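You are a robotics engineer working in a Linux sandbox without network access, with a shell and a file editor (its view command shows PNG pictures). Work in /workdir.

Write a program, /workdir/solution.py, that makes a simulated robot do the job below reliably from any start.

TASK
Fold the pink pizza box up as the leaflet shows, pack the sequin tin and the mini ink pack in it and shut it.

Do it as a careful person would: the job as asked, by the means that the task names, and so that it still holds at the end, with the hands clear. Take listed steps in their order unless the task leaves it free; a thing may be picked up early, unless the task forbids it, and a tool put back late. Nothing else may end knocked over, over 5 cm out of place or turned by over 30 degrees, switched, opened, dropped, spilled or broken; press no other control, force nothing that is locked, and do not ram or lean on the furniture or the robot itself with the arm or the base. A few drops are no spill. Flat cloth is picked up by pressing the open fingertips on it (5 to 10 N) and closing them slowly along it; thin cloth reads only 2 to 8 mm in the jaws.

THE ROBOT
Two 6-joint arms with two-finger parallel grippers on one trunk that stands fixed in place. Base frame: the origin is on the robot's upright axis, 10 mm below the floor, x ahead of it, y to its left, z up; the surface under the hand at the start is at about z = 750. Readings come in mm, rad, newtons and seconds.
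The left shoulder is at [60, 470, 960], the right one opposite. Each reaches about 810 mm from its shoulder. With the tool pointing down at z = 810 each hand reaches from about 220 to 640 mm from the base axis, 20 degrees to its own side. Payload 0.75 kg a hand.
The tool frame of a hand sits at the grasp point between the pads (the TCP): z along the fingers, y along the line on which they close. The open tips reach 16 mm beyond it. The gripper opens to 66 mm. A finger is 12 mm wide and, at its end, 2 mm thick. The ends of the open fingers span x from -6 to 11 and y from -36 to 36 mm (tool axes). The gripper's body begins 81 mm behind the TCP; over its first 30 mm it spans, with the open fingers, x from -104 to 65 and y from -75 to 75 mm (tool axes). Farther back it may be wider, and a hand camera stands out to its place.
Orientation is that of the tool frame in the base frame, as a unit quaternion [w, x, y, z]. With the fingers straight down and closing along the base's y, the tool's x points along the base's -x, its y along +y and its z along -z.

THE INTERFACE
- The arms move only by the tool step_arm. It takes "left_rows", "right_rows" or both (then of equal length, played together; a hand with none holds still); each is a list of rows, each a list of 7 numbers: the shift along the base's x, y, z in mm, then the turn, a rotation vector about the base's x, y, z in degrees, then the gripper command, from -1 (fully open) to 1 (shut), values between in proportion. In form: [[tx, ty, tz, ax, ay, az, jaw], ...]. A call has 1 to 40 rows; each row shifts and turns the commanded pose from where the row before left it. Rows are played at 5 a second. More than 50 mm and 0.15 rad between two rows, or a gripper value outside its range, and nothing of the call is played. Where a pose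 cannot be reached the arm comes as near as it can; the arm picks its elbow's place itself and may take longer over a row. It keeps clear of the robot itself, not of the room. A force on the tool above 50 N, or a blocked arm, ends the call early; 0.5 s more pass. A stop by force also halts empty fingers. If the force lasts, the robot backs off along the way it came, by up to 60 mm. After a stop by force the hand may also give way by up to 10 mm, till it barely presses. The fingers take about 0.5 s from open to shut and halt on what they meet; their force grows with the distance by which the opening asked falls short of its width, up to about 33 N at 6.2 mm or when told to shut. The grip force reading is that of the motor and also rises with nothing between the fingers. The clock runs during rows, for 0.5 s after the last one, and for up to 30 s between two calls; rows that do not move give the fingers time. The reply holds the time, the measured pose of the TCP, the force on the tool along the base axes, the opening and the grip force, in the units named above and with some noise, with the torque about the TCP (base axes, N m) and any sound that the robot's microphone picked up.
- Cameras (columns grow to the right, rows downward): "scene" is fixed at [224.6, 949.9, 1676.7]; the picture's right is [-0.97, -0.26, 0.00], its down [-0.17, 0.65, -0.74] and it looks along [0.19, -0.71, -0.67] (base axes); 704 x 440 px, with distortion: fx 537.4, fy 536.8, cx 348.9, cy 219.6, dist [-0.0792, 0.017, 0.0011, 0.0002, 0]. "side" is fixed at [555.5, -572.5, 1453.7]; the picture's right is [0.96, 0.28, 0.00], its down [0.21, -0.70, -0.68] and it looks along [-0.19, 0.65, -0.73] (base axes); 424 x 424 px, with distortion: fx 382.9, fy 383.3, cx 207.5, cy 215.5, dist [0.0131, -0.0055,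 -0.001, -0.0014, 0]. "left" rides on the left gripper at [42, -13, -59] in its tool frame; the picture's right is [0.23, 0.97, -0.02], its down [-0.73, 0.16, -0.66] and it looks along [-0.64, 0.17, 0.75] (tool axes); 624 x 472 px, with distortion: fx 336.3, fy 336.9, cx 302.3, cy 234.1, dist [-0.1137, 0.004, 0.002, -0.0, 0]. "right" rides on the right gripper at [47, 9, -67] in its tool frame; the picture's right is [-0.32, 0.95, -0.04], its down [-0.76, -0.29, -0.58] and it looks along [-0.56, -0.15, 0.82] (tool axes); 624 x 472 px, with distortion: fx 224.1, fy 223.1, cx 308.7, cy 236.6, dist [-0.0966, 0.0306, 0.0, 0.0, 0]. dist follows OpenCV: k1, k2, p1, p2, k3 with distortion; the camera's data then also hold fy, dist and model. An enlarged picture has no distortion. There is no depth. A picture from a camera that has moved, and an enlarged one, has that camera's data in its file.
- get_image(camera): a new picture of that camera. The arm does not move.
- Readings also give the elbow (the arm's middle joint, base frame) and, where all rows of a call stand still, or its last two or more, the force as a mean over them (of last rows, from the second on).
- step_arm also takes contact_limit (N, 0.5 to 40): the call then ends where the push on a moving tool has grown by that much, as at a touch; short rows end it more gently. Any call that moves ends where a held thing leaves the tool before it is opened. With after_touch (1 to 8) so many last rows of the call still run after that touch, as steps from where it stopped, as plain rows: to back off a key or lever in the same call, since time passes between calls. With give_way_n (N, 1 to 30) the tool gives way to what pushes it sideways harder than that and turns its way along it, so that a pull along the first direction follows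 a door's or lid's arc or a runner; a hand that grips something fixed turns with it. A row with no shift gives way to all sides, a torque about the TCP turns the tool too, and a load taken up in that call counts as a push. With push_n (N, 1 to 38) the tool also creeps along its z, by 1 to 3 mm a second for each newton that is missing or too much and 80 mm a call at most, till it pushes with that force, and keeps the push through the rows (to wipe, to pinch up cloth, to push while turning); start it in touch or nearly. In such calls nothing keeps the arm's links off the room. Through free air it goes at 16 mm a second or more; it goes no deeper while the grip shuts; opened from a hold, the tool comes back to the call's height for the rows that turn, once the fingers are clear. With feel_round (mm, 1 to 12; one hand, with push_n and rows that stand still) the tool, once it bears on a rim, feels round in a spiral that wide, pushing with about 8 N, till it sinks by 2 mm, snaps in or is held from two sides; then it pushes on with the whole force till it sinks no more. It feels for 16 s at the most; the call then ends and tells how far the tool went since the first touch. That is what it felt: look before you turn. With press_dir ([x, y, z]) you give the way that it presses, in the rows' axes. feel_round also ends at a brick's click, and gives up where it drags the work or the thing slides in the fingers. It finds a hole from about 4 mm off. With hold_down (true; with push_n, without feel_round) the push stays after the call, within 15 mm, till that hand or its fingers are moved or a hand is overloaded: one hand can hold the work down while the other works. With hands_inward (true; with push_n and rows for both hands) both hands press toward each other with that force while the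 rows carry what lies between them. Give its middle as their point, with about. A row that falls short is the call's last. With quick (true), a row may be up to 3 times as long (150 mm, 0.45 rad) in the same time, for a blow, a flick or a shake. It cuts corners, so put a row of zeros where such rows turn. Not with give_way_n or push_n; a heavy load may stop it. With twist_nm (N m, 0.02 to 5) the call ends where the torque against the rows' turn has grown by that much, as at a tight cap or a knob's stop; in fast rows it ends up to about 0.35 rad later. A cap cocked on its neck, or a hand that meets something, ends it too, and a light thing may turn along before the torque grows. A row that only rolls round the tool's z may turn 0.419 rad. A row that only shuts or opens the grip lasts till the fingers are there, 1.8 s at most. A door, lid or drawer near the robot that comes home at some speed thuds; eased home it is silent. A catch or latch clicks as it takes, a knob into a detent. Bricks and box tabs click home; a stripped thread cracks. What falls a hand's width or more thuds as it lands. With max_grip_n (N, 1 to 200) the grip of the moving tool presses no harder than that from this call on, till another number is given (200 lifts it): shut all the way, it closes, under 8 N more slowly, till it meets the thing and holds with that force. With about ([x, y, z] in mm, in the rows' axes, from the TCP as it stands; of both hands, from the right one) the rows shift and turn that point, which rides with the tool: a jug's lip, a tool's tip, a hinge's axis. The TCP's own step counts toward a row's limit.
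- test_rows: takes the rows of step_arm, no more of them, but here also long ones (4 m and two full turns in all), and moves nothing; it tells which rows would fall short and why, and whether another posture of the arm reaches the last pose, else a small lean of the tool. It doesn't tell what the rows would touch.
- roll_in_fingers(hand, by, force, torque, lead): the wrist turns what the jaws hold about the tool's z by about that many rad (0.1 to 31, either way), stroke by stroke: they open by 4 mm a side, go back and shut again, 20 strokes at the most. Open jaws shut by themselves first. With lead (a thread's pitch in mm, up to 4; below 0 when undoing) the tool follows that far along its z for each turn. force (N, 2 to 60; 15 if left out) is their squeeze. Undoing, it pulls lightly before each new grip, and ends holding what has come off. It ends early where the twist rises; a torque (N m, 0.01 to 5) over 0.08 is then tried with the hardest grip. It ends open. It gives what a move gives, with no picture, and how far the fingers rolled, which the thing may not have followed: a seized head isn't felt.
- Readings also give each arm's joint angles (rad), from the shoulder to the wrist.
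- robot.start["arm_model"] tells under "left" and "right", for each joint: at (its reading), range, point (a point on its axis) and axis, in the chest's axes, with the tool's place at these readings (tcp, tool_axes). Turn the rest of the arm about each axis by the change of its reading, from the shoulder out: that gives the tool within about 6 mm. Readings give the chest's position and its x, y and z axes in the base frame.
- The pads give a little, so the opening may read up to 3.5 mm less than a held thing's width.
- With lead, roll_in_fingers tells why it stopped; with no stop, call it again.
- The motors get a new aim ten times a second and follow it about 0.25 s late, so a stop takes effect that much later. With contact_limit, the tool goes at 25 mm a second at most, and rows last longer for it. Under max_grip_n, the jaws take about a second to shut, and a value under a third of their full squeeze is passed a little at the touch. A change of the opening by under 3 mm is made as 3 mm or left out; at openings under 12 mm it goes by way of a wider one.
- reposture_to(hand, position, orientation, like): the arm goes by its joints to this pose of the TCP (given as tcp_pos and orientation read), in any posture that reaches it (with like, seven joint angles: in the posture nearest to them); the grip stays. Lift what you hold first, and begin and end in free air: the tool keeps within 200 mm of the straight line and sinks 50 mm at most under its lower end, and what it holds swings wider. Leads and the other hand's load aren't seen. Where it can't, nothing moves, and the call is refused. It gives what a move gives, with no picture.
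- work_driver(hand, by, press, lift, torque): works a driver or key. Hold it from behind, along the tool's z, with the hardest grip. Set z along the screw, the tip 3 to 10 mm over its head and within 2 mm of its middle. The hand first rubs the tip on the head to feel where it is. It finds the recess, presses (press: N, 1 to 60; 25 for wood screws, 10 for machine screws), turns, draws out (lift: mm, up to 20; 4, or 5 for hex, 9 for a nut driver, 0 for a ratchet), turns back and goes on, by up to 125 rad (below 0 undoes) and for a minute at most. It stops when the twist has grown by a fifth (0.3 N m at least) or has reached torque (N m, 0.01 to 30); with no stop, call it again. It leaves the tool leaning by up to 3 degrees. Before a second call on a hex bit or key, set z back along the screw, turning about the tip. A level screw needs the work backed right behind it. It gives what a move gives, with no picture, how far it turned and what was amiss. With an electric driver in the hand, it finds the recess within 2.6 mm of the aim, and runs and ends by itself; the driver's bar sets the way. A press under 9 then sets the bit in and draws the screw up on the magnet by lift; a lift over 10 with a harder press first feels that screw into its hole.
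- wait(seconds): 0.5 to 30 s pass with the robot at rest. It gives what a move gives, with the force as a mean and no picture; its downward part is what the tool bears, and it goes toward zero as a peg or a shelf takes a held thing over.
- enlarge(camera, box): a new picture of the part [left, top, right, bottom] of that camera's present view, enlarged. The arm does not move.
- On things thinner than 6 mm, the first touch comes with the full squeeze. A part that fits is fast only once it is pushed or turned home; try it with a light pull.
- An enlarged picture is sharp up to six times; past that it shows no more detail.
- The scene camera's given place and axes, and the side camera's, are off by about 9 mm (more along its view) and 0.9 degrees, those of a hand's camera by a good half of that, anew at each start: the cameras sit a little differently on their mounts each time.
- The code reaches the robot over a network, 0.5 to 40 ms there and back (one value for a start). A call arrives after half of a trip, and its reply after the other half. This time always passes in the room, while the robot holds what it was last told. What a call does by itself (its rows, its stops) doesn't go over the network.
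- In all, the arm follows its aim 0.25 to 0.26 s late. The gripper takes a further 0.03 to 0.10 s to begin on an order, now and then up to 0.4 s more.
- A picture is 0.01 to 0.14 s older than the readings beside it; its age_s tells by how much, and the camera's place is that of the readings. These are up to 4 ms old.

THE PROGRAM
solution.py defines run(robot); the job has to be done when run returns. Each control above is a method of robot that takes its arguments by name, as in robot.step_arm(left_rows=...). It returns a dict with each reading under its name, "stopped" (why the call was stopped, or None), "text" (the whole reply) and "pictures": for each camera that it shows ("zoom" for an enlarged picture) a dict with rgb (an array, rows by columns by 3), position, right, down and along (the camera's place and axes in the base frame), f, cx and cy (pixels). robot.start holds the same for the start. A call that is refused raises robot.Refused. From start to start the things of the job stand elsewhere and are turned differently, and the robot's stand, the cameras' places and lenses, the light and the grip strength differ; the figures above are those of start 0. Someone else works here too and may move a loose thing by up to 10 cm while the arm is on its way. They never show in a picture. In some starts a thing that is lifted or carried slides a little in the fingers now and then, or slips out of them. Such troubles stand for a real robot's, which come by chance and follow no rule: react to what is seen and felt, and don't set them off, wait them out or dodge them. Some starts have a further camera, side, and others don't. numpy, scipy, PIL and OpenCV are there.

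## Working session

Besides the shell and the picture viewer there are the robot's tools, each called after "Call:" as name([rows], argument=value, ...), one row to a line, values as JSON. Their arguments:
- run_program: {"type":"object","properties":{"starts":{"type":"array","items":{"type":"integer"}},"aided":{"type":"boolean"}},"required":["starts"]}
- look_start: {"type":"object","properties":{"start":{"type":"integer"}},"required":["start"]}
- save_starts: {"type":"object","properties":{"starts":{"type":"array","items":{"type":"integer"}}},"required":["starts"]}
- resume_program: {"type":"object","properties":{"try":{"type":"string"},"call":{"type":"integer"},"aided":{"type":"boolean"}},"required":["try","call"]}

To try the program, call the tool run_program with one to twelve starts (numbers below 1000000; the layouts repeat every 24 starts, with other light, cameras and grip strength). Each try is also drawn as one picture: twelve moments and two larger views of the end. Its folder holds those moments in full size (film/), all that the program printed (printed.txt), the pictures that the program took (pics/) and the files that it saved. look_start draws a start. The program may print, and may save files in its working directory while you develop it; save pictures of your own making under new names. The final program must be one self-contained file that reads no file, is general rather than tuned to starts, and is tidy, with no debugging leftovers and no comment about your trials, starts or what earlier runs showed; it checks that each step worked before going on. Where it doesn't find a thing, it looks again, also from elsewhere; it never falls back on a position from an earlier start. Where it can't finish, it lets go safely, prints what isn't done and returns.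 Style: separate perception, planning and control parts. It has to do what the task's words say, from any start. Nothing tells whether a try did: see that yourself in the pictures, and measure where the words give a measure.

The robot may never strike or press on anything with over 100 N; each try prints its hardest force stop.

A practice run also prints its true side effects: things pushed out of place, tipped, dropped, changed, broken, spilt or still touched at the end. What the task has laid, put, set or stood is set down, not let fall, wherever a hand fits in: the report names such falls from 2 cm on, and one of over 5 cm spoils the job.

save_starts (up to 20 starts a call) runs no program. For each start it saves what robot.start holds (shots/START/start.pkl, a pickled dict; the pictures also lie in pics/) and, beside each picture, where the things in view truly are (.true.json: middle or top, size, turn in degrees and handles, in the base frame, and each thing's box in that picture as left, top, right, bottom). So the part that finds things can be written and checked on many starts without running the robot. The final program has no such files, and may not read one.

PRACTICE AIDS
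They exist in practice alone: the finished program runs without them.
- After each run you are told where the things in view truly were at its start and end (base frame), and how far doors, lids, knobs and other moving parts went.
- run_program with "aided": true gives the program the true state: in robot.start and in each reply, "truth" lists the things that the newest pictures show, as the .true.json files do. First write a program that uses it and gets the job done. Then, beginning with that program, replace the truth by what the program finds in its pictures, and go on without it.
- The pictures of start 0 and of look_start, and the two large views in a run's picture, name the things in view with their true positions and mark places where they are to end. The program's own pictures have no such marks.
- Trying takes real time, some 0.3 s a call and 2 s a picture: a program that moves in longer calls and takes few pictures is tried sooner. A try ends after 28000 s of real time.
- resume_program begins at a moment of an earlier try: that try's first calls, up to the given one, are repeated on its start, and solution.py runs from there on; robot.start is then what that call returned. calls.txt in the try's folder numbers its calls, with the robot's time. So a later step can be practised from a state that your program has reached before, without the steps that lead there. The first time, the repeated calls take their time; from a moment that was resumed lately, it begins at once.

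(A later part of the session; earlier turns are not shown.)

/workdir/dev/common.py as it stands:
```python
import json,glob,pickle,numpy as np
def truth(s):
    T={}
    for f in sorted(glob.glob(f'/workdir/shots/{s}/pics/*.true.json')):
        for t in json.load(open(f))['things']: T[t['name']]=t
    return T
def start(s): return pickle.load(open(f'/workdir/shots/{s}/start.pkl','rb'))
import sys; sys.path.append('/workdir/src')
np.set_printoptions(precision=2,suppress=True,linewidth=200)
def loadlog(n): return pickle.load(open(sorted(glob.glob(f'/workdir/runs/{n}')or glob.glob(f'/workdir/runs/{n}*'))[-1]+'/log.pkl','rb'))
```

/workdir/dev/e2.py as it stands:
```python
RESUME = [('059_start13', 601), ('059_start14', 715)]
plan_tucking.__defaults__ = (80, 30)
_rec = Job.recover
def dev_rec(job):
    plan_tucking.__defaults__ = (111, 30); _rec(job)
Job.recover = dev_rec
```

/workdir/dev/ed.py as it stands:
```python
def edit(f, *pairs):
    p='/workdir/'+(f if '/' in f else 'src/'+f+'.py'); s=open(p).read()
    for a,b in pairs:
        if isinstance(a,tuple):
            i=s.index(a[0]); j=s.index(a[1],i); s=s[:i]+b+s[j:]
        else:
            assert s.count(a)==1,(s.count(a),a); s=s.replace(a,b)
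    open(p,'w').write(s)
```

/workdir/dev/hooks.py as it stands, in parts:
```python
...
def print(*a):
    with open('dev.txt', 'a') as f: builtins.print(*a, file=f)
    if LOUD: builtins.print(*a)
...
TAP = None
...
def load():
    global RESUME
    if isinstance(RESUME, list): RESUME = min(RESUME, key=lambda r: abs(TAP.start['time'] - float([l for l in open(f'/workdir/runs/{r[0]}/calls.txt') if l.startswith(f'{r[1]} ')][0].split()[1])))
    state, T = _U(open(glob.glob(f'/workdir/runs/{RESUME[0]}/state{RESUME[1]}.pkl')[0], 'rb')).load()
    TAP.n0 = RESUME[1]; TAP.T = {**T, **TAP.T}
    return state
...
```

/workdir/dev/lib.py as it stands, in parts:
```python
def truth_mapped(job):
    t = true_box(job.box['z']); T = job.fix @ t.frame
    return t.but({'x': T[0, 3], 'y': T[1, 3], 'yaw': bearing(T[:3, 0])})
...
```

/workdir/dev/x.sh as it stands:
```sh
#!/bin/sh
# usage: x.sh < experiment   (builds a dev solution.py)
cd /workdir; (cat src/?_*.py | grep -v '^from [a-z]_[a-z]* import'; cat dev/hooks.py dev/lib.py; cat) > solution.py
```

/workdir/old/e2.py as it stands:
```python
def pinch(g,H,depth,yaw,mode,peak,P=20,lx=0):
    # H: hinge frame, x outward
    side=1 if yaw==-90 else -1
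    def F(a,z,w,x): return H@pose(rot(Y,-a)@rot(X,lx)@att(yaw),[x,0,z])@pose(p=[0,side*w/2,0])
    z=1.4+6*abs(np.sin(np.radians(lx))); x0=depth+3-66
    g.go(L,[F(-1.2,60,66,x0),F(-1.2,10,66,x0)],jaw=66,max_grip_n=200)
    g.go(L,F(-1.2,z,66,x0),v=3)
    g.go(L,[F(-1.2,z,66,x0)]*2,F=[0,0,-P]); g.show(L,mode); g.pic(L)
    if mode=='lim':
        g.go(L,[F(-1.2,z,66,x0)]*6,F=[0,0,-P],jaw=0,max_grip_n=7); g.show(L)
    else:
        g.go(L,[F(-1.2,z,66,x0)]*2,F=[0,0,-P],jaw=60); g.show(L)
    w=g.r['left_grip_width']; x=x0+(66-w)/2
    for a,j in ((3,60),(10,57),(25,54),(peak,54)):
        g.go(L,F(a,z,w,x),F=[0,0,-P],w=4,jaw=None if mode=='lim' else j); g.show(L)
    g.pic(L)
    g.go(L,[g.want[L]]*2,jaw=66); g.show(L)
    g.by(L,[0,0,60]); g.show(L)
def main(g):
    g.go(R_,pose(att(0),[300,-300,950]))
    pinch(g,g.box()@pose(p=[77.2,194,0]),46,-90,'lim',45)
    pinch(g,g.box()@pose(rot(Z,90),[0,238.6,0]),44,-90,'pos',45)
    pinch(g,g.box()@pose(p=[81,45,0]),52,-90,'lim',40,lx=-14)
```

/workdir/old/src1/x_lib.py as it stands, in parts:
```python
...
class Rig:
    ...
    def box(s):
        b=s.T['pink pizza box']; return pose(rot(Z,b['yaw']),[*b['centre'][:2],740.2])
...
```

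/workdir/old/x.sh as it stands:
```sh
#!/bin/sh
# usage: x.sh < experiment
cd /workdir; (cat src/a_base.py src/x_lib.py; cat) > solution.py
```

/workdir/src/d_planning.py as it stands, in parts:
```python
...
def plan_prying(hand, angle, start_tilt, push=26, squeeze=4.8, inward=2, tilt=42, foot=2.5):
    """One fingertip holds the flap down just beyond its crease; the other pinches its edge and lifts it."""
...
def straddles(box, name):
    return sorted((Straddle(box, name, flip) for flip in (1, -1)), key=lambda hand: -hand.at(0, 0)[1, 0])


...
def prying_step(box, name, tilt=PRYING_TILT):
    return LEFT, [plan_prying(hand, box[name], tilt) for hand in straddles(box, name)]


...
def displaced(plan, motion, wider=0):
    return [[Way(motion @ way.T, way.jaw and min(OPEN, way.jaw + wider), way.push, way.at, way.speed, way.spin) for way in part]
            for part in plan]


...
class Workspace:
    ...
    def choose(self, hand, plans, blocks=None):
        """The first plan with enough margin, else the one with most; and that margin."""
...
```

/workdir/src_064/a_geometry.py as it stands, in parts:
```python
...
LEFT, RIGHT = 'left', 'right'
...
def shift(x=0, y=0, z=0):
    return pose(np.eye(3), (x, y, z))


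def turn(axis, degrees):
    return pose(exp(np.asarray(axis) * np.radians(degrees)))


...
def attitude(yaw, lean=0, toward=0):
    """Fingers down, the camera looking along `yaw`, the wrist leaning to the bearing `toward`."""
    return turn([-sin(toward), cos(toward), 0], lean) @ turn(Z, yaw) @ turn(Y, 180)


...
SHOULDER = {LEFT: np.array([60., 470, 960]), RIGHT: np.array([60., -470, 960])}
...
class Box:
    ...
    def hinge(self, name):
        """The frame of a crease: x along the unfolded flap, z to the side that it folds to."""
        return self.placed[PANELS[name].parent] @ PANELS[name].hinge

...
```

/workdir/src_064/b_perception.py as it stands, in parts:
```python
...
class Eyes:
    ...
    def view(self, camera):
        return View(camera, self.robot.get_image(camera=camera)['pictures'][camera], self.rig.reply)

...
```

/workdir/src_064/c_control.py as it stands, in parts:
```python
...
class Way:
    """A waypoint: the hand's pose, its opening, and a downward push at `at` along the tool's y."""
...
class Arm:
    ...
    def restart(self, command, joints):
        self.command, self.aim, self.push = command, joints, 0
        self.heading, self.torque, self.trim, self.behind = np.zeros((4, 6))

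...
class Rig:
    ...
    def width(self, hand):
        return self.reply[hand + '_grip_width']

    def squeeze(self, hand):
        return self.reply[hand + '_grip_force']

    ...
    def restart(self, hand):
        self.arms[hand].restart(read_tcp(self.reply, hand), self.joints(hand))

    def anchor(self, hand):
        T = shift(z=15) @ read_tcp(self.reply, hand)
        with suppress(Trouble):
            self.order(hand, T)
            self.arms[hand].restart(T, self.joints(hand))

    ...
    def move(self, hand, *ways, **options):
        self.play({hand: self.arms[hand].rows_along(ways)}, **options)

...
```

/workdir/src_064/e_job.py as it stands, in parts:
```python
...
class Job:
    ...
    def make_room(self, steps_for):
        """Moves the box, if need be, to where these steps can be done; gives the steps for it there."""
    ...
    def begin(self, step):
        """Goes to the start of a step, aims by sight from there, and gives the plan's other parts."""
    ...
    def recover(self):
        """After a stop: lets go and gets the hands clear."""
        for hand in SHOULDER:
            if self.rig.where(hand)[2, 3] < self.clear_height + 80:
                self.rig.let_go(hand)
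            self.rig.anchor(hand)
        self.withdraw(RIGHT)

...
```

```bash
cd /workdir/dev; for r in 058_start10 059_start10; do grep -E "pinch|peak|move to" ../runs/$r/dev.txt | cut -c1-100 | head -24; done; diff <(sed -n '/^def plan_prying/,/^class Fork/p' ../src_059/d_planning.py) <(sed -n '/^def plan_prying/,/^class Fork/p' ../src/d_planning.py); grep -n "PRY" ../src_059/*.py; python3 tips.py left LS 064_start10:159-164:175-180:205-210:251-256
```

```text
76 pinch e 2 2 -1 F31 w52.9/14 B 304 174 -6 
91 pinch e 2 3 -1 F38 w52.4/9 B 294 177 -7 
106 pinch e 2 3 -2 F34 w52.7/13 B 282 180 -8 
109 peak e 2 4 -2 F21 w49.9/4 B 280 179 -7 RS44
  move to 446 220 4
182 pinch e -0 -2 -2 F28 w53.4/13 B 449 220 3 
185 peak e -1 -2 -3 F25 w47.1/0 B 451 219 3 LS13
200 pinch e 0 -1 -2 F27 w51.3/10 B 459 220 3 
203 peak e -1 -1 -2 F26 w49.0/5 B 460 220 3 LS59
  move to 446 220 4
  move to 398 260 -4
342 pinch e 5 -3 -2 F41 w50.6/10 B 406 251 -6 
345 peak e 4 -3 -1 F22 w45.3/0 B 406 255 -6 WT-2 IW8 LS78 LFE96
  move to 338 140 4
  move to 338 140 12
76 pinch e 2 -0 -1 F18 w49.7/10 B 309 173 -6 
79 peak e -1 2 -1 F18 w47.8/5 B 306 174 -5 RS42
  move to 446 220 4
147 pinch e 3 -0 -1 F22 w48.8/13 B 443 214 2 
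162 pinch e 4 -0 -1 F28 w48.3/16 B 440 214 1 
165 peak e 2 -0 -1 F28 w48.1/15 B 442 213 1 LS44
  move to 398 260 -4
288 pinch e 4 -0 -0 F22 w45.3/14 B 402 246 -5 
291 peak e 0 -2 -0 F25 w44.4/10 B 402 249 -6 IW43 LS77 LFE95
  move to 326 160 12
  move to 338 140 -4
  move to 362 120 -12
1c1
< def plan_prying(hand, angle, start_tilt, push, squeeze, inward, tilt=42, foot=2.5):
---
> def plan_prying(hand, angle, start_tilt, push=26, squeeze=4.8, inward=2, tilt=42, foot=2.5):
9,11d8
<     def lifting(tilts):
<         return [way(foot - inward, TOP + 3 * sin(t), t, held, push=push - max(0, t - 15) / 6) for t in tilts]
< 
14,17c11,15
<     lift = lifting((*np.arange(start_tilt, 0.1, 0.3), 0.5, 1.4, *np.arange(3, 22, 1.5)))
<     leave = [way(foot - 2, 6, tilt, held), way(foot - 3, 8, tilt, held, gap + 6), way(foot - 3, 10, tilt * 0.6, gap, spin=4)]
<     away = [way(foot - 3, 14, tilt * 0.45, gap, gap + 6, speed=4), way(foot, 50, 0, gap)]
<     return [way(foot, 7, start_tilt, gap, gap)], touch, press + pinch, lift, lifting(np.arange(22, tilt + 0.1, 2)), leave, away
---
>     lift = [way(foot - inward, TOP + 3 * sin(t), t, held, push=push - max(0, t - 15) / 6)
>             for t in (*np.arange(start_tilt, 0.1, 0.3), 0.5, 1.4, 3, *np.linspace(5, tilt, 16))]
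>     leave = [way(foot - 2, 6, tilt, held), way(foot - 3, 8, tilt, held, gap + 6),
>              way(foot - 3, 10, 0.6 * tilt, gap, spin=4), way(foot - 3, 14, 0.45 * tilt, gap, speed=4)]
>     return [way(foot, 7, start_tilt, gap, gap)], touch, press + pinch, lift, leave, [way(foot, 50, 0, gap, speed=12)]
../src_059/d_planning.py:10:PRYING_STYLES = [(-2.0, 22, 3.8, 1.5), (-2.6, 26, 4.8, 1.5), (-1.6, 26, 3.3, 3)]
../src_059/d_planning.py:379:    style = PRYING_STYLES[slips % len(PRYING_STYLES)]
== 064_start10
160 tips -137.3 1.8 3.3 | -83.5 2.2 5.9 F 0 -0 4 g0 LS1 t0 
161 tips -141.1 2.8 -2.3 | -87.0 3.3 -0.6 F 4 -3 9 g0 LS-0 t0 
162 tips -132.3 1.3 -1.8 | -86.6 2.4 -0.4 F -6 1 25 g13 LS0 t0 
163 tips -116.4 -0.0 26.9 | -87.0 1.2 0.9 F -14 5 20 g0 LS0 t0 
164 tips -135.0 0.7 33.6 | -81.3 0.8 14.9 F 8 -7 -6 g0 LS0 t0 
176 tips -137.8 0.7 4.9 | -84.1 1.1 7.5 F 0 -0 5 g0 LS0 t0 
177 tips -139.0 0.6 -1.9 | -85.5 1.4 0.5 F 4 -4 8 g0 LS0 t0 
178 tips -132.9 -0.7 -2.5 | -86.9 1.7 -1.1 F -6 0 32 g7 LS0 t0 
179 tips -117.5 0.6 28.1 | -86.7 2.1 0.5 F -16 6 22 g0 LS0 t0 
180 tips -137.6 1.9 33.3 | -81.8 1.6 13.9 F 10 -6 -4 g0 LS0 t0 
206 tips -138.1 -0.1 6.4 | -84.6 0.1 8.7 F 2 -1 5 g0 LS0 t0 
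207 tips -140.0 2.7 -1.7 | -86.4 3.5 0.1 F 3 -2 13 g1 LS-0 t0 
208 tips -132.8 0.9 -1.9 | -86.8 2.9 -0.5 F -8 3 29 g10 LS0 t0 
209 tips -119.0 1.8 27.6 | -89.1 3.1 0.7 F -16 6 23 g0 LS-0 t0 
210 tips -136.6 1.9 31.9 | -81.9 3.4 12.8 F 10 -6 -6 g0 LS0 t0 
252 tips -139.7 1.0 4.8 | -85.7 1.7 6.8 F 1 -1 3 g0 LS0 t0 
253 tips -139.6 1.3 -1.9 | -86.1 2.6 0.1 F 4 -1 9 g0 LS0 t0 
254 tips -132.6 0.4 -1.8 | -85.9 1.9 -0.6 F -5 -0 29 g13 LS0 t0 
255 tips -116.3 0.4 27.2 | -86.1 1.5 0.7 F -14 3 23 g0 LS0 t0 
256 tips -134.9 0.1 31.9 | -80.4 1.9 13.0 F 10 -6 -5 g0 LS0 t0 
```

```bash
cd /workdir/dev; grep -n "look q" ../runs/064_start21/dev.txt | sed -n 8,9p; cat > plib.py <<'E'
def resumed(robot, run, state, call):
    global RESUME
    RESUME = (run, state); job, _ = load(); TAP.n0 = call
    job.rig.reply = TAP.start
    for h in SHOULDER: job.rig.restart(h); job.rig.anchor(h)
    job.eyes.view('scene'); job.eyes.view(LEFT); job.box = truth_mapped(job)
    return job
class Odd(Straddle):
    def at(s, x, z, tilt=0, beside=0, skew=0):
        return s.hinge @ shift(x, 0, z) @ turn(Y, -tilt) @ turn(Z, s.yaw) @ shift(x=-beside) @ turn(X, s.skew) @ attitude(-90 * s.flip)
def trial(job, name, tilt=-2.2, push=26, squeeze=4.8, inward=2, foot=2.5, skew=0, yaw=0, flip=0, along=0, top=7):
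    rig = job.rig; job.box = truth_mapped(job)
    job.make_room(lambda box: [prying_step(box, name)])
    plans = prying_step(job.box, name)[1]; first = int(job.choose((LEFT, plans)) is plans[1])
    hand = Odd(job.box, name, straddles(job.box, name)[first ^ flip].flip, along); hand.yaw, hand.skew = yaw, skew
    plan = plan_prying(hand, job.box[name], tilt, push, squeeze, inward, top, foot)
    outward = job.box.hinge(name)[:3, 0]
    touch, *parts = job.begin((LEFT, [plan]))
    rig.move(LEFT, *touch)
    miss = rig.miss(LEFT) * [1, 1, 0]
    pinch, lift, leave, away = displaced(parts, shift(*miss), -miss @ outward)
    def st(): return '%.1f/%.0f:%.1f' % (rig.width(LEFT), rig.squeeze(LEFT), TAP.T[name]['now'])
    rig.move(LEFT, *pinch); out = ['m%.1f' % (miss @ outward), 'e%.0f' % (rig.miss(LEFT) @ outward), st()]
    lift = lift[:-15] + lift[-1:]
    for part in (lift[:-7], lift[-7:-5], lift[-5:-4], lift[-4:-3], lift[-3:-2], lift[-2:]):
        rig.move(LEFT, *part); out.append(st())
    ok = TAP.T[name]['now'] > 4
    rig.move(LEFT, Way(lift[-4].T, push=push / 2), Way(shift(z=3) @ lift[-4].T), Way(shift(z=3) @ lift[-4].T, 60), Way(shift(z=3) @ lift[-4].T, 60), *away)
    return ' '.join(out) + (' OK' if ok else '')
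def trials(job, name, sets):
    for k in sets:
        try: print(TAP.n, k, trial(job, name, **k))
        except Trouble as e: print(k, 'TROUBLE', str(e)[:60]); job.recover()
E
cat plib.py > e2.py; cat >> e2.py <<'E'
def main(robot):
    job = resumed(robot, '064_start21', 69, 185)
    sets = [{}, dict(foot=-1), dict(foot=-4), dict(squeeze=7.5), dict(squeeze=3.3), dict(push=15), dict(push=15, foot=-1), dict(skew=3), dict(skew=-3), dict(flip=1), dict(yaw=6), dict(yaw=-6), dict(inward=7), dict(tilt=-1.5)]
    trials(job, 'left side', sets * 2)
E
./x.sh < e2.py
```

```text
23:186  look q0.89 1s B 433 160 20  | err  
26:202  look q0.89 2s B 435 162 21  | err  
```

Call:
resume_program(try="064_start21", call=185, aided=true)

```text
start 21: the program ran to its end; ended at 880 s after 423 calls; force stops 0; side effects: none; picture: runs/065_start21/film.png
truly, at the start (base frame, mm): pink pizza box middle [395.0, 155.0, 744.0], turned 7.0 degrees; sequin tin middle [475.0, -112.0, 760.0], turned 89.0 degrees; pink pizza box inside top [395.0, 157.0, 745.0], turned 7.0 degrees; mini ink pack middle [481.0, -212.0, 760.0], turned -95.0 degrees; pink pizza box left side middle [288.0, 143.0, 744.0], turned to -0.0 degrees (shut 90.0, open 0.0); pink pizza box left front ear middle [299.0, 52.0, 744.0], turned to -0.0 degrees (shut 90.0, open 0.0); pink pizza box front wall middle [405.0, 65.0, 744.0], turned to -0.0 degrees (shut 90.0, open 0.0); pink pizza box wall top middle [409.0, 37.0, 744.0], turned to -0.0 degrees (shut 90.0, open 0.0); pink pizza box inner wall middle [412.0, 9.0, 744.0], turned to -0.0 degrees (shut 90.0, open 0.0); pink pizza box left back ear middle [278.0, 232.0, 744.0], turned to 0.0 degrees (shut 90.0, open 0.0); pink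 pizza box back wall middle [384.0, 246.0, 744.0], turned to -0.0 degrees (shut 90.0, open 0.0); small project board middle [471.0, -174.0, 747.0], turned -177.0 degrees; pink pizza box right side middle [501.0, 168.0, 744.0], turned to -0.0 degrees (shut 90.0, open 0.0); pink pizza box right front ear middle [512.0, 77.0, 744.0], turned to -0.0 degrees (shut 90.0, open 0.0); pink pizza box right back ear middle [490.0, 257.0, 744.0], turned to 0.0 degrees (shut 90.0, open 0.0); pink pizza box left lid wing middle [277.0, 324.0, 744.0], turned to 0.0 degrees (shut 90.0, open 0.0)
truly, at the end (base frame, mm): pink pizza box middle [402.0, 189.0, 744.0], turned 15.0 degrees; sequin tin middle [475.0, -112.0, 760.0], turned 89.0 degrees; pink pizza box inside top [401.0, 190.0, 745.0], turned 15.0 degrees; mini ink pack middle [481.0, -212.0, 760.0], turned -95.0 degrees; pink pizza box left side middle [298.0, 161.0, 744.0], turned to 0.0 degrees (shut 90.0, open 0.0); pink pizza box left front ear middle [322.0, 73.0, 745.0], turned to 1.2 degrees (shut 90.0, open 0.0); pink pizza box left back ear middle [275.0, 248.0, 744.0], turned to 1.2 degrees (shut 90.0, open 0.0); pink pizza box front wall middle [425.0, 101.0, 744.0], turned to 0.1 degrees (shut 90.0, open 0.0); pink pizza box back wall middle [378.0, 276.0, 744.0], turned to 0.0 degrees (shut 90.0, open 0.0); pink pizza box wall top middle [432.0, 74.0, 744.0], turned to -0.0 degrees (shut 90.0, open 0.0); pink pizza box inner wall middle [439.0, 46.0, 744.0], turned to -0.0 degrees (shut 90.0, open 0.0); pink pizza box left lid wing middle [261.0, 339.0, 744.0], turned to 0.3 degrees (shut 90.0, open 0.0); pink pizza box right side middle [487.0, 211.0, 769.0], turned to 74.5 degrees (shut 90.0, open 0.0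); pink pizza box right front ear middle [510.0, 123.0, 769.0], turned to -0.6 degrees (shut 90.0, open 0.0); pink pizza box right back ear middle [463.0, 298.0, 769.0], turned to -0.2 degrees (shut 90.0, open 0.0); pink pizza box lid middle [356.0, 360.0, 744.0], turned to -0.0 degrees (shut 90.0, open 0.0)
truly, parts that move: pink pizza box left side turns from 90 (shut) to 0 (open) degrees: -0 at the start, -0 to 10.4 on the way, 0 at the end; pink pizza box left front ear turns from 90 (shut) to 0 (open) degrees: -0 at the start, -0 to 1.3 on the way, 1.2 at the end; pink pizza box front wall turns from 90 (shut) to 0 (open) degrees: -0 at the start, -0 to 0.7 on the way, 0.1 at the end; pink pizza box wall top turns from 90 (shut) to 0 (open) degrees: -0 at the start, -0 to -0 on the way, -0 at the end; pink pizza box inner wall turns from 90 (shut) to 0 (open) degrees: -0 at the start, -0 to -0 on the way, -0 at the end; pink pizza box left back ear turns from 90 (shut) to 0 (open) degrees: 0 at the start, 0 to 1.3 on the way, 1.2 at the end; pink pizza box back wall turns from 90 (shut) to 0 (open) degrees: -0 at the start, -0.4 to 0.1 on the way, 0 at the end; pink pizza box right side turns from 90 (shut) to 0 (open) degrees: -0 at the start, -0 to 136.8 on the way, 74.5 at the end
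```

```bash
cd /workdir/dev; cat ../runs/065_start21/dev.txt | cut -c1-170
```

```text
189 {} m0.9 e4 47.7/10:0.2 47.7/10:1.2 47.7/10:2.3 47.7/10:2.8 47.7/9:3.5 47.7/10:5.1 47.7/10:9.1 OK
203 {'foot': -1} m0.4 e3 49.9/4:0.0 49.9/5:1.3 49.9/5:1.8 49.9/4:2.5 49.9/4:3.6 49.9/4:4.9 49.9/4:9.0 OK
218 {'foot': -4} m1.1 e6 53.0/6:1.2 53.0/6:2.4 53.0/6:3.0 53.0/6:3.8 52.7/6:4.6 52.7/6:6.4 52.7/5:10.4 OK
233 {'squeeze': 7.5} m1.9 e5 46.5/15:0.2 46.5/15:1.5 46.5/15:2.2 46.5/15:2.6 46.5/16:3.8 46.5/15:5.2 46.5/14:9.2 OK
248 {'squeeze': 3.3} m0.4 e4 48.4/5:0.2 48.4/5:1.4 48.4/6:2.0 48.4/5:2.9 48.4/5:3.5 48.4/6:5.3 48.4/6:9.3 OK
263 {'push': 15} m0.1 e5 48.0/10:0.4 48.0/9:1.5 48.0/10:1.9 48.0/9:2.7 48.0/10:3.4 48.0/10:5.3 48.0/10:9.0 OK
278 {'push': 15, 'foot': -1} m0.3 e4 51.1/7:0.3 51.1/8:1.8 51.1/8:2.0 51.1/7:2.8 51.1/7:3.7 51.1/7:5.1 51.1/7:9.4 OK
293 {'skew': 3} m0.2 e4 49.0/10:0.0 49.0/10:1.3 49.0/10:2.0 49.0/10:2.4 49.0/10:3.3 49.0/10:4.9 49.0/10:8.7 OK
308 {'skew': -3} m0.4 e6 47.7/10:0.1 47.7/10:1.6 47.7/10:2.3 47.7/10:3.0 47.7/10:3.7 47.7/10:5.1 47.7/9:9.2 OK
323 {'flip': 1} m2.4 e4 47.1/12:0.1 47.1/12:1.6 47.1/13:2.0 47.1/12:2.5 47.1/13:3.5 41.9/0:0.0 41.5/0:0.0
338 {'yaw': 6} m0.3 e3 49.6/12:0.0 49.6/12:1.5 49.6/12:1.8 49.3/12:2.2 49.3/12:1.9 44.6/0:0.0 44.0/0:0.0
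353 {'yaw': -6} m0.9 e4 48.0/10:0.3 48.0/10:1.7 48.0/10:2.1 48.0/10:2.6 48.0/10:3.4 48.0/10:5.1 48.0/10:8.9 OK
368 {'inward': 7} m1.9 e9 47.1/12:0.4 47.1/13:1.8 47.1/13:2.3 47.1/12:2.7 47.1/12:3.7 47.1/12:5.1 42.2/0:0.0
383 {'tilt': -1.5} m0.4 e3 48.7/10:0.0 48.7/10:0.0 48.0/8:0.1 48.0/9:0.8 48.0/8:1.7 48.0/8:3.1 44.3/0:0.0
398 {} m-0.1 e4 48.7/10:0.2 48.7/10:1.4 48.7/10:2.2 48.7/10:2.6 48.7/10:3.5 48.7/10:5.0 48.7/10:9.0 OK
413 {'foot': -1} m2.4 e2 49.9/10:0.4 49.9/11:1.5 49.9/10:2.1 49.9/9:2.5 49.9/10:3.4 49.9/10:5.2 49.9/10:9.0 OK
428 {'foot': -4} m1.1 e4 53.3/7:0.5 53.3/7:2.1 53.3/7:2.7 53.3/6:3.2 53.3/6:4.3 53.3/7:5.8 53.0/6:10.0 OK
443 {'squeeze': 7.5} m1.1 e4 47.4/15:0.0 47.4/14:1.5 47.4/14:1.9 47.4/15:2.4 47.4/15:3.4 47.4/15:4.8 40.9/0:0.0
458 {'squeeze': 3.3} m2.5 e5 46.5/6:0.0 46.5/6:0.0 45.3/3:-0.0 44.0/0:0.0 44.3/0:0.0 44.0/0:0.0 43.7/0:0.0
473 {'push': 15} m3.2 e6 43.7/7:0.0 43.7/6:-0.0 41.2/0:0.0 41.2/0:-0.0 40.9/0:-0.0 40.9/0:-0.0 40.9/0:-0.0
488 {'push': 15, 'foot': -1} m2.2 e7 47.7/4:0.6 47.7/4:1.9 47.7/4:2.4 47.7/4:2.9 47.7/4:3.9 47.7/4:5.4 47.7/4:9.3 OK
503 {'skew': 3} m1.7 e6 46.8/10:0.0 46.2/8:-0.0 46.2/9:0.5 46.2/8:1.1 46.2/9:1.7 46.2/8:3.1 46.2/8:7.4 OK
518 {'skew': -3} m2.2 e5 46.8/10:0.3 46.8/10:1.4 46.8/10:2.0 46.8/10:2.6 42.8/0:0.0 42.5/0:0.0 42.5/0:0.0
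533 {'flip': 1} m2.7 e6 45.9/10:0.0 45.3/8:-0.0 45.3/9:0.6 45.3/9:1.0 45.3/9:1.8 45.3/8:3.8 45.3/9:7.4 OK
548 {'yaw': 6} m3.8 e9 44.3/10:-0.0 44.0/8:0.3 40.3/0:-0.0 40.0/0:-0.0 40.0/0:-0.0 39.7/0:-0.0 39.7/0:-0.0
563 {'yaw': -6} m3.7 e7 45.3/10:-0.0 45.0/8:0.6 45.0/8:1.3 45.0/9:1.7 45.0/9:2.6 45.0/9:4.2 45.0/8:7.9 OK
578 {'inward': 7} m4.9 e11 43.7/10:-0.0 39.4/0:-0.0 38.8/0:-0.0 38.8/0:-0.0 38.8/0:-0.0 38.8/0:-0.0 38.4/0:-0.0
593 {'tilt': -1.5} m3.4 e6 45.3/11:0.0 44.6/9:-0.0 41.2/0:-0.0 41.5/0:-0.0 41.5/0:-0.0 41.2/0:-0.0 40.9/0:-0.0
```

```bash
cd /workdir/dev; cat > /tmp/e.py <<'E'
from ed import edit
edit('dev/plib.py',
("along=0, top=7)","along=0, top=7, fast=0)"),
(("    lift = lift[:-15]","    rig.move(LEFT, Way(lift"),'''    n = len(lift) - 16; low = lift[n - 2]; ok = True
    for part in [lift[:n] + lift[n:][::-3][::-1]] if fast else [lift[:n - 3], lift[n - 3:n + 1]] + [[w] for w in lift[n + 3::3]]:
        rig.move(LEFT, *part); out.append(st())
        if rig.squeeze(LEFT) < 1 and TAP.T[name]['now'] < 4: ok = False; break
'''),
("rig.move(LEFT, Way(lift[-4].T, push=push / 2), Way(shift(z=3) @ lift[-4].T), Way(shift(z=3) @ lift[-4].T, 60), Way(shift(z=3) @ lift[-4].T, 60), *away)",
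"rig.move(LEFT, Way(low.T, push=push / 2), Way(shift(z=3) @ low.T), *[Way(shift(z=3) @ low.T, 60)] * 2, *away)"))
E
PYTHONPATH=. python3 /tmp/e.py
cat plib.py > e2.py; cat >> e2.py <<'E'
def main(robot):
    job = resumed(robot, '064_start21', 69, 185)
    sets = [dict(fast=1)] * 2 + [dict(top=15)] * 3 + [dict(top=15, foot=-1), dict(top=15, foot=-4), dict(top=15, foot=-1, push=15), dict(top=15, foot=-2, squeeze=7)] * 2
    trials(job, 'left side', sets)
E
./x.sh < e2.py
```

```text
(no output)
```

Call:
resume_program(try="064_start21", call=185, aided=true)

```text
start 21: the program ran to its end; ended at 597 s after 182 calls; force stops 0; side effects: none; picture: runs/066_start21/film.png
truly, at the start (base frame, mm): pink pizza box middle [395.0, 155.0, 744.0], turned 7.0 degrees; sequin tin middle [475.0, -112.0, 760.0], turned 89.0 degrees; pink pizza box inside top [395.0, 157.0, 745.0], turned 7.0 degrees; mini ink pack middle [481.0, -212.0, 760.0], turned -95.0 degrees; pink pizza box left side middle [288.0, 143.0, 744.0], turned to -0.0 degrees (shut 90.0, open 0.0); pink pizza box left front ear middle [299.0, 52.0, 744.0], turned to -0.0 degrees (shut 90.0, open 0.0); pink pizza box front wall middle [405.0, 65.0, 744.0], turned to -0.0 degrees (shut 90.0, open 0.0); pink pizza box wall top middle [409.0, 37.0, 744.0], turned to -0.0 degrees (shut 90.0, open 0.0); pink pizza box inner wall middle [412.0, 9.0, 744.0], turned to -0.0 degrees (shut 90.0, open 0.0); pink pizza box left back ear middle [278.0, 232.0, 744.0], turned to 0.0 degrees (shut 90.0, open 0.0); pink pizza box back wall middle [384.0, 246.0, 744.0], turned to -0.0 degrees (shut 90.0, open 0.0); small project board middle [471.0, -174.0, 747.0], turned -177.0 degrees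; pink pizza box right side middle [501.0, 168.0, 744.0], turned to -0.0 degrees (shut 90.0, open 0.0); pink pizza box right front ear middle [512.0, 77.0, 744.0], turned to -0.0 degrees (shut 90.0, open 0.0); pink pizza box right back ear middle [490.0, 257.0, 744.0], turned to 0.0 degrees (shut 90.0, open 0.0); pink pizza box left lid wing middle [277.0, 324.0, 744.0], turned to 0.0 degrees (shut 90.0, open 0.0)
truly, at the end (base frame, mm): pink pizza box middle [452.0, 160.0, 744.0], turned 17.0 degrees; sequin tin middle [475.0, -112.0, 760.0], turned 89.0 degrees; pink pizza box inside top [451.0, 161.0, 745.0], turned 17.0 degrees; mini ink pack middle [481.0, -212.0, 760.0], turned -95.0 degrees; pink pizza box left side middle [350.0, 129.0, 750.0], turned to 12.8 degrees (shut 90.0, open 0.0); pink pizza box left back ear middle [324.0, 215.0, 750.0], turned to 1.0 degrees (shut 90.0, open 0.0); pink pizza box left front ear middle [377.0, 41.0, 750.0], turned to 0.8 degrees (shut 90.0, open 0.0); pink pizza box back wall middle [425.0, 247.0, 744.0], turned to 0.0 degrees (shut 90.0, open 0.0); pink pizza box front wall middle [478.0, 73.0, 744.0], turned to 0.1 degrees (shut 90.0, open 0.0); pink pizza box wall top middle [487.0, 46.0, 744.0], turned to -0.0 degrees (shut 90.0, open 0.0); pink pizza box left lid wing middle [305.0, 304.0, 744.0], turned to 0.3 degrees (shut 90.0, open 0.0); pink pizza box inner wall middle [495.0, 20.0, 744.0], turned to -0.0 degrees (shut 90.0, open 0.0); pink pizza box right side middle [536.0, 186.0, 769.0], turned to 74.5 degrees (shut 90.0, open 0.0); pink pizza box lid middle [399.0, 330.0, 744.0], turned to -0.0 degrees (shut 90.0, open 0.0); pink pizza box right back ear middle [509.0, 272.0, 769.0], turned to -0.3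 degrees (shut 90.0, open 0.0); pink pizza box right front ear middle [563.0, 99.0, 769.0], turned to -0.7 degrees (shut 90.0, open 0.0)
truly, parts that move: pink pizza box left side turns from 90 (shut) to 0 (open) degrees: -0 at the start, -0 to 30.3 on the way, 12.8 at the end; pink pizza box left front ear turns from 90 (shut) to 0 (open) degrees: -0 at the start, -0 to 1.3 on the way, 0.8 at the end; pink pizza box front wall turns from 90 (shut) to 0 (open) degrees: -0 at the start, -0 to 0.6 on the way, 0.1 at the end; pink pizza box wall top turns from 90 (shut) to 0 (open) degrees: -0 at the start, -0 to -0 on the way, -0 at the end; pink pizza box inner wall turns from 90 (shut) to 0 (open) degrees: -0 at the start, -0 to -0 on the way, -0 at the end; pink pizza box left back ear turns from 90 (shut) to 0 (open) degrees: 0 at the start, 0 to 1.6 on the way, 1 at the end; pink pizza box back wall turns from 90 (shut) to 0 (open) degrees: -0 at the start, -0 to 0.1 on the way, 0 at the end; pink pizza box right side turns from 90 (shut) to 0 (open) degrees: -0 at the start, -0 to 74.5 on the way, 74.5 at the end
```

```bash
cd /workdir/dev; cat ../runs/066_start21/dev.txt | cut -c1-190
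```

```text
189 {'fast': 1} m0.8 e4 47.4/7:0.2 47.4/7:8.9 OK
198 {'fast': 1} m0.3 e5 48.0/10:0.1 43.7/0:0.0
208 {'top': 15} m0.9 e5 47.4/9:0.2 43.1/0:0.1
218 {'top': 15} m0.0 e5 47.4/7:0.1 47.4/7:1.8 44.0/0:0.0
229 {'top': 15} m1.2 e3 47.1/11:0.1 42.8/0:-0.0
239 {'top': 15, 'foot': -1} m1.0 e4 49.9/7:0.2 49.9/6:1.9 49.9/7:7.1 49.9/6:9.0 49.9/7:10.9 49.9/7:12.9 49.9/7:14.8 49.9/7:17.0 OK
255 {'top': 15, 'foot': -4} m1.3 e3 53.0/7:3.7 53.0/8:5.9 53.0/7:11.2 53.0/7:13.3 52.7/7:15.5 52.7/7:17.5 52.7/6:19.5 52.7/5:21.6 OK
271 {'top': 15, 'foot': -1, 'push': 15} m-0.7 e4 51.1/5:6.9 51.1/5:8.8 51.1/5:14.0 50.8/6:16.1 50.8/5:18.3 50.8/5:20.0 50.8/5:22.3 50.8/5:23.9 OK
287 {'top': 15, 'foot': -2, 'squeeze': 7} m-0.2 e4 51.1/12:8.7 51.1/12:10.6 50.8/12:16.1 50.8/12:18.0 50.8/11:19.9 50.8/11:22.0 50.5/11:24.1 50.5/11:26.1 OK
303 {'top': 15, 'foot': -1} m-0.5 e3 51.1/6:9.8 50.8/6:11.9 50.8/6:17.2 50.8/6:19.0 50.5/5:20.9 50.5/5:23.3 50.5/5:25.2 50.5/5:27.2 OK
319 {'top': 15, 'foot': -4} m0.7 e4 52.7/7:11.5 52.4/7:13.6 52.1/6:19.3 52.1/6:21.3 51.8/6:23.5 51.8/6:25.9 51.8/5:27.9 51.8/5:30.0 OK
335 {'top': 15, 'foot': -1, 'push': 15} m-0.1 e4 49.0/6:12.6 49.0/5:15.0 49.0/4:20.0 48.7/5:22.1 48.7/4:24.1 48.7/4:26.4 48.7/4:28.0 48.7/4:30.3 OK
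351 {'top': 15, 'foot': -2, 'squeeze': 7} m2.1 e4 49.6/15:10.3 49.6/14:12.4 49.6/14:17.5 49.6/15:19.4 49.3/14:21.4 49.3/13:23.3 49.0/13:25.2 49.0/13:27.2 OK
```

```bash
cd /workdir/dev; cat plib.py > e2.py; cat >> e2.py <<'E'
def main(robot):
    job = resumed(robot, '064_start23', 497, 497)
    sets = [{}, dict(foot=0), dict(foot=-2), dict(foot=0, push=16), dict(foot=-2, push=16), dict(foot=-2, squeeze=7), dict(foot=-1, push=20, tilt=-2.7, squeeze=6), dict(foot=-4)] * 3
    trials(job, 'inner wall', [dict(k, fast=1, top=9) for k in sets])
E
./x.sh < e2.py; python3 tips.py left RS 064_start23:74-100 064_start21:70-82
```

```text
== 064_start23
74 tips -32.1 49.6 67.9 | 33.8 50.3 68.1 F -6 6 2 g0 RS-0 t0 
75 tips -30.4 48.0 67.5 | 35.5 48.6 67.8 F -7 6 1 g0 RS-0 t0 
78 tips -35.0 49.4 8.8 | 30.9 50.3 8.2 F -2 2 4 g0 RS-0 t0 
79 tips -75.4 66.0 33.9 | -9.5 66.3 34.9 F 1 0 -5 g0 RS0 t0 
80 tips -76.2 65.9 67.4 | -10.3 66.6 68.3 F -1 1 -6 g0 RS0 t0 
81 tips -37.4 231.2 272.6 | 28.4 232.5 269.6 F -1 -0 -6 g0 RS0 t0 
82 tips -37.7 232.6 273.1 | 28.1 234.0 269.9 F -2 0 -6 g0 RS0 t0 
86 tips -30.5 48.6 67.5 | 35.4 48.7 68.3 F -8 5 2 g0 RS0 t0 
87 tips -30.2 47.8 67.6 | 35.7 48.0 68.4 F -7 4 2 g0 RS0 t0 
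90 tips -34.9 48.0 9.9 | 31.0 48.2 9.9 F 1 -0 4 g0 RS0 t0 
91 tips -77.2 65.3 33.8 | -11.3 65.7 34.5 F -1 0 -6 g0 RS0 t0 
92 tips -76.3 65.8 66.5 | -10.4 66.4 67.2 F -1 1 -6 g0 RS0 t0 
93 tips -34.6 229.5 272.8 | 31.2 231.0 269.7 F -3 0 -5 g0 RS0 t0 
94 tips -34.5 229.5 273.4 | 31.3 231.0 270.3 F -4 1 -5 g0 RS0 t0 
98 tips -30.2 47.0 67.3 | 35.7 47.1 68.1 F -6 4 1 g0 RS0 t0 
99 tips -30.7 45.0 66.4 | 35.1 45.2 67.1 F -6 4 3 g0 RS0 t0 
== 064_start21
70 tips -33.4 49.8 67.0 | 32.6 50.6 67.3 F -5 5 2 g0 RS-0 t0 
71 tips -32.6 49.0 66.7 | 33.4 49.8 67.1 F -5 6 2 g0 RS-0 t0 
74 tips -33.6 48.3 9.4 | 32.4 48.8 9.3 F 0 -1 4 g0 RS-0 t0 
75 tips -41.2 46.0 31.6 | 24.8 46.6 32.0 F -0 2 -6 g0 RS0 t0 
76 tips -40.6 46.0 66.2 | 25.3 46.5 66.7 F 1 1 -5 g0 RS0 t0 
77 tips 15.2 186.7 272.4 | 79.8 173.4 269.1 F 0 -1 -5 g0 RS0 t0 
78 tips 14.7 187.8 273.0 | 79.3 174.7 269.4 F 1 -2 -5 g0 RS0 t0 
82 tips 83.8 0.2 65.0 | 137.7 0.1 62.9 F -8 7 2 g0 RS0 t0 
```

Call:
resume_program(try="064_start23", call=497, aided=true)

```text
start 23: the program ran to its end; ended at 1344 s after 243 calls; force stops 0; side effects: none; picture: runs/067_start23/film.png
truly, at the start (base frame, mm): pink pizza box middle [368.0, 176.0, 732.0], turned -6.0 degrees; sequin tin middle [513.0, -149.0, 746.0], turned -173.0 degrees; pink pizza box inside top [368.0, 178.0, 733.0], turned -6.0 degrees; mini ink pack middle [452.0, -231.0, 747.0], turned 13.0 degrees; small project board middle [485.0, -190.0, 735.0], turned 122.0 degrees; pink pizza box back wall middle [377.0, 267.0, 732.0], turned to -0.0 degrees (shut 90.0, open 0.0); pink pizza box right side middle [474.0, 166.0, 732.0], turned to -0.0 degrees (shut 90.0, open 0.0); pink pizza box front wall middle [359.0, 86.0, 732.0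], turned to -0.0 degrees (shut 90.0, open 0.0); pink pizza box left side middle [261.0, 187.0, 732.0], turned to -0.0 degrees (shut 90.0, open 0.0); pink pizza box right back ear middle [483.0, 256.0, 732.0], turned to 0.0 degrees (shut 90.0, open 0.0); pink pizza box left back ear middle [270.0, 277.0, 732.0], turned to 0.0 degrees (shut 90.0, open 0.0); pink pizza box wall top middle [356.0, 58.0, 732.0], turned to -0.0 degrees (shut 90.0, open 0.0); pink pizza box inner wall middle [353.0, 30.0, 732.0], turned to -0.0 degrees (shut 90.0, open 0.0); pink pizza box right front ear middle [465.0, 75.0, 732.0], turned to -0.0 degrees (shut 90.0, open 0.0); pink pizza box left front ear middle [253.0, 96.0, 732.0], turned to -0.0 degrees (shut 90.0, open 0.0); pink pizza box lid middle [385.0, 353.0, 732.0], turned to 0.0 degrees (shut 90.0, open 0.0)
truly, at the end (base frame, mm): pink pizza box middle [379.0, 335.0, 732.0], turned -9.0 degrees; sequin tin middle [513.0, -149.0, 746.0], turned -173.0 degrees; pink pizza box inside top [379.0, 336.0, 733.0], turned -9.0 degrees; mini ink pack middle [452.0, -231.0, 747.0], turned 13.0 degrees; pink pizza box inner wall middle [356.0, 190.0, 733.0], turned to 1.0 degrees (shut 90.0, open 0.0); pink pizza box wall top middle [360.0, 218.0, 732.0], turned to 1.3 degrees (shut 90.0, open 0.0); pink pizza box front wall middle [365.0, 246.0, 732.0], turned to -0.0 degrees (shut 90.0, open 0.0); pink pizza box right front ear middle [424.0, 264.0, 762.0], turned to 87.5 degrees (shut 90.0, open 0.0); pink pizza box left front ear middle [313.0, 281.0, 762.0], turned to 87.1 degrees (shut 90.0, open 0.0); pink pizza box right side middle [463.0, 322.0, 758.0], turned to 81.5 degrees (shut 90.0, open 0.0); pink pizza box left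 side middle [295.0, 349.0, 758.0], turned to 80.4 degrees (shut 90.0, open 0.0); pink pizza box right back ear middle [445.0, 388.0, 761.0], turned to 89.1 degrees (shut 90.0, open 0.0); pink pizza box left back ear middle [332.0, 408.0, 762.0], turned to 85.7 degrees (shut 90.0, open 0.0); pink pizza box back wall middle [393.0, 425.0, 732.0], turned to 0.0 degrees (shut 90.0, open 0.0); small project board middle [485.0, -190.0, 735.0], turned 122.0 degrees; pink pizza box lid middle [407.0, 511.0, 732.0], turned to 0.0 degrees (shut 90.0, open 0.0)
truly, parts that move: pink pizza box back wall turns from 90 (shut) to 0 (open) degrees: -0 at the start, -1.2 to 0.9 on the way, 0 at the end; pink pizza box right side turns from 90 (shut) to 0 (open) degrees: -0 at the start, -0 to 136.9 on the way, 81.5 at the end; pink pizza box front wall turns from 90 (shut) to 0 (open) degrees: -0 at the start, -2.6 to 0.8 on the way, -0 at the end; pink pizza box left side turns from 90 (shut) to 0 (open) degrees: -0 at the start, -0 to 135.1 on the way, 80.4 at the end; pink pizza box right back ear turns from 90 (shut) to 0 (open) degrees: 0 at the start, 0 to 150.6 on the way, 89.1 at the end; pink pizza box left back ear turns from 90 (shut) to 0 (open) degrees: 0 at the start, 0 to 145.3 on the way, 85.7 at the end; pink pizza box wall top turns from 90 (shut) to 0 (open) degrees: -0 at the start, -0.7 to 5.5 on the way, 1.3 at the end; pink pizza box inner wall turns from 90 (shut) to 0 (open) degrees: -0 at the start, -0 to 11.3 on the way, 1 at the end
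```

```bash
cd /workdir/dev; cat ../runs/067_start23/dev.txt | sed "s/'fast': 1, 'top': 9//" | cut -c1-190
```

```text
501 {} m0.3 e3 45.6/10:1.0 45.4/10:10.9 OK
510 {'foot': 0, } m1.4 e3 45.6/7:1.1 45.4/6:10.8 OK
520 {'foot': -2, } m2.4 e2 47.7/10:1.1 47.7/9:11.1 OK
530 {'foot': 0, 'push': 16, } m-0.3 e3 48.5/10:1.0 48.5/10:9.7 OK
540 {'foot': -2, 'push': 16, } m-0.3 e2 51.1/14:1.8 49.6/8:11.3 OK
550 {'foot': -2, 'squeeze': 7, } m0.8 e2 50.4/19:1.3 43.3/0:0.8
560 {'foot': -1, 'push': 20, 'tilt': -2.7, 'squeeze': 6, } m-0.3 e6 46.5/3:0.8 44.1/0:0.4
570 {'foot': -4, } m-0.9 e3 53.0/10:0.5 52.8/9:8.0 OK
580 {} m1.0 e2 46.0/14:0.8 40.5/0:0.6
590 {'foot': 0, } m1.4 e3 45.8/6:0.5 45.8/5:10.8 OK
600 {'foot': -2, } m0.7 e1 50.7/13:0.9 50.4/13:10.7 OK
610 {'foot': 0, 'push': 16, } m0.5 e2 47.1/8:0.9 47.1/9:10.5 OK
620 {'foot': -2, 'push': 16, } m0.8 e2 48.5/8:0.8 48.3/8:9.9 OK
630 {'foot': -2, 'squeeze': 7, } m-0.4 e2 50.9/20:1.6 48.3/11:11.3 OK
640 {'foot': -1, 'push': 20, 'tilt': -2.7, 'squeeze': 6, } m-0.6 e3 49.0/13:2.0 47.9/10:11.2 OK
650 {'foot': -4, } m-0.6 e2 53.0/10:1.5 52.8/9:8.5 OK
660 {} m-1.6 e2 48.5/13:0.6 43.1/0:0.3
670 {'foot': 0, } m0.3 e2 48.3/13:0.9 47.7/11:10.7 OK
680 {'foot': -2, } m-1.6 e1 51.9/9:0.5 51.7/9:8.1 OK
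690 {'foot': 0, 'push': 16, } m-1.9 e2 48.5/5:0.6 45.8/0:0.7
700 {'foot': -2, 'push': 16, } m-2.9 e2 51.1/5:1.1 50.9/5:8.6 OK
710 {'foot': -2, 'squeeze': 7, } m-1.8 e1 49.4/8:1.7 48.8/6:10.7 OK
720 {'foot': -1, 'push': 20, 'tilt': -2.7, 'squeeze': 6, } m-2.3 e2 50.0/8:1.2 49.8/7:9.8 OK
730 {'foot': -4, } m-2.7 e2 54.0/6:0.7 53.0/8:6.5 OK
```

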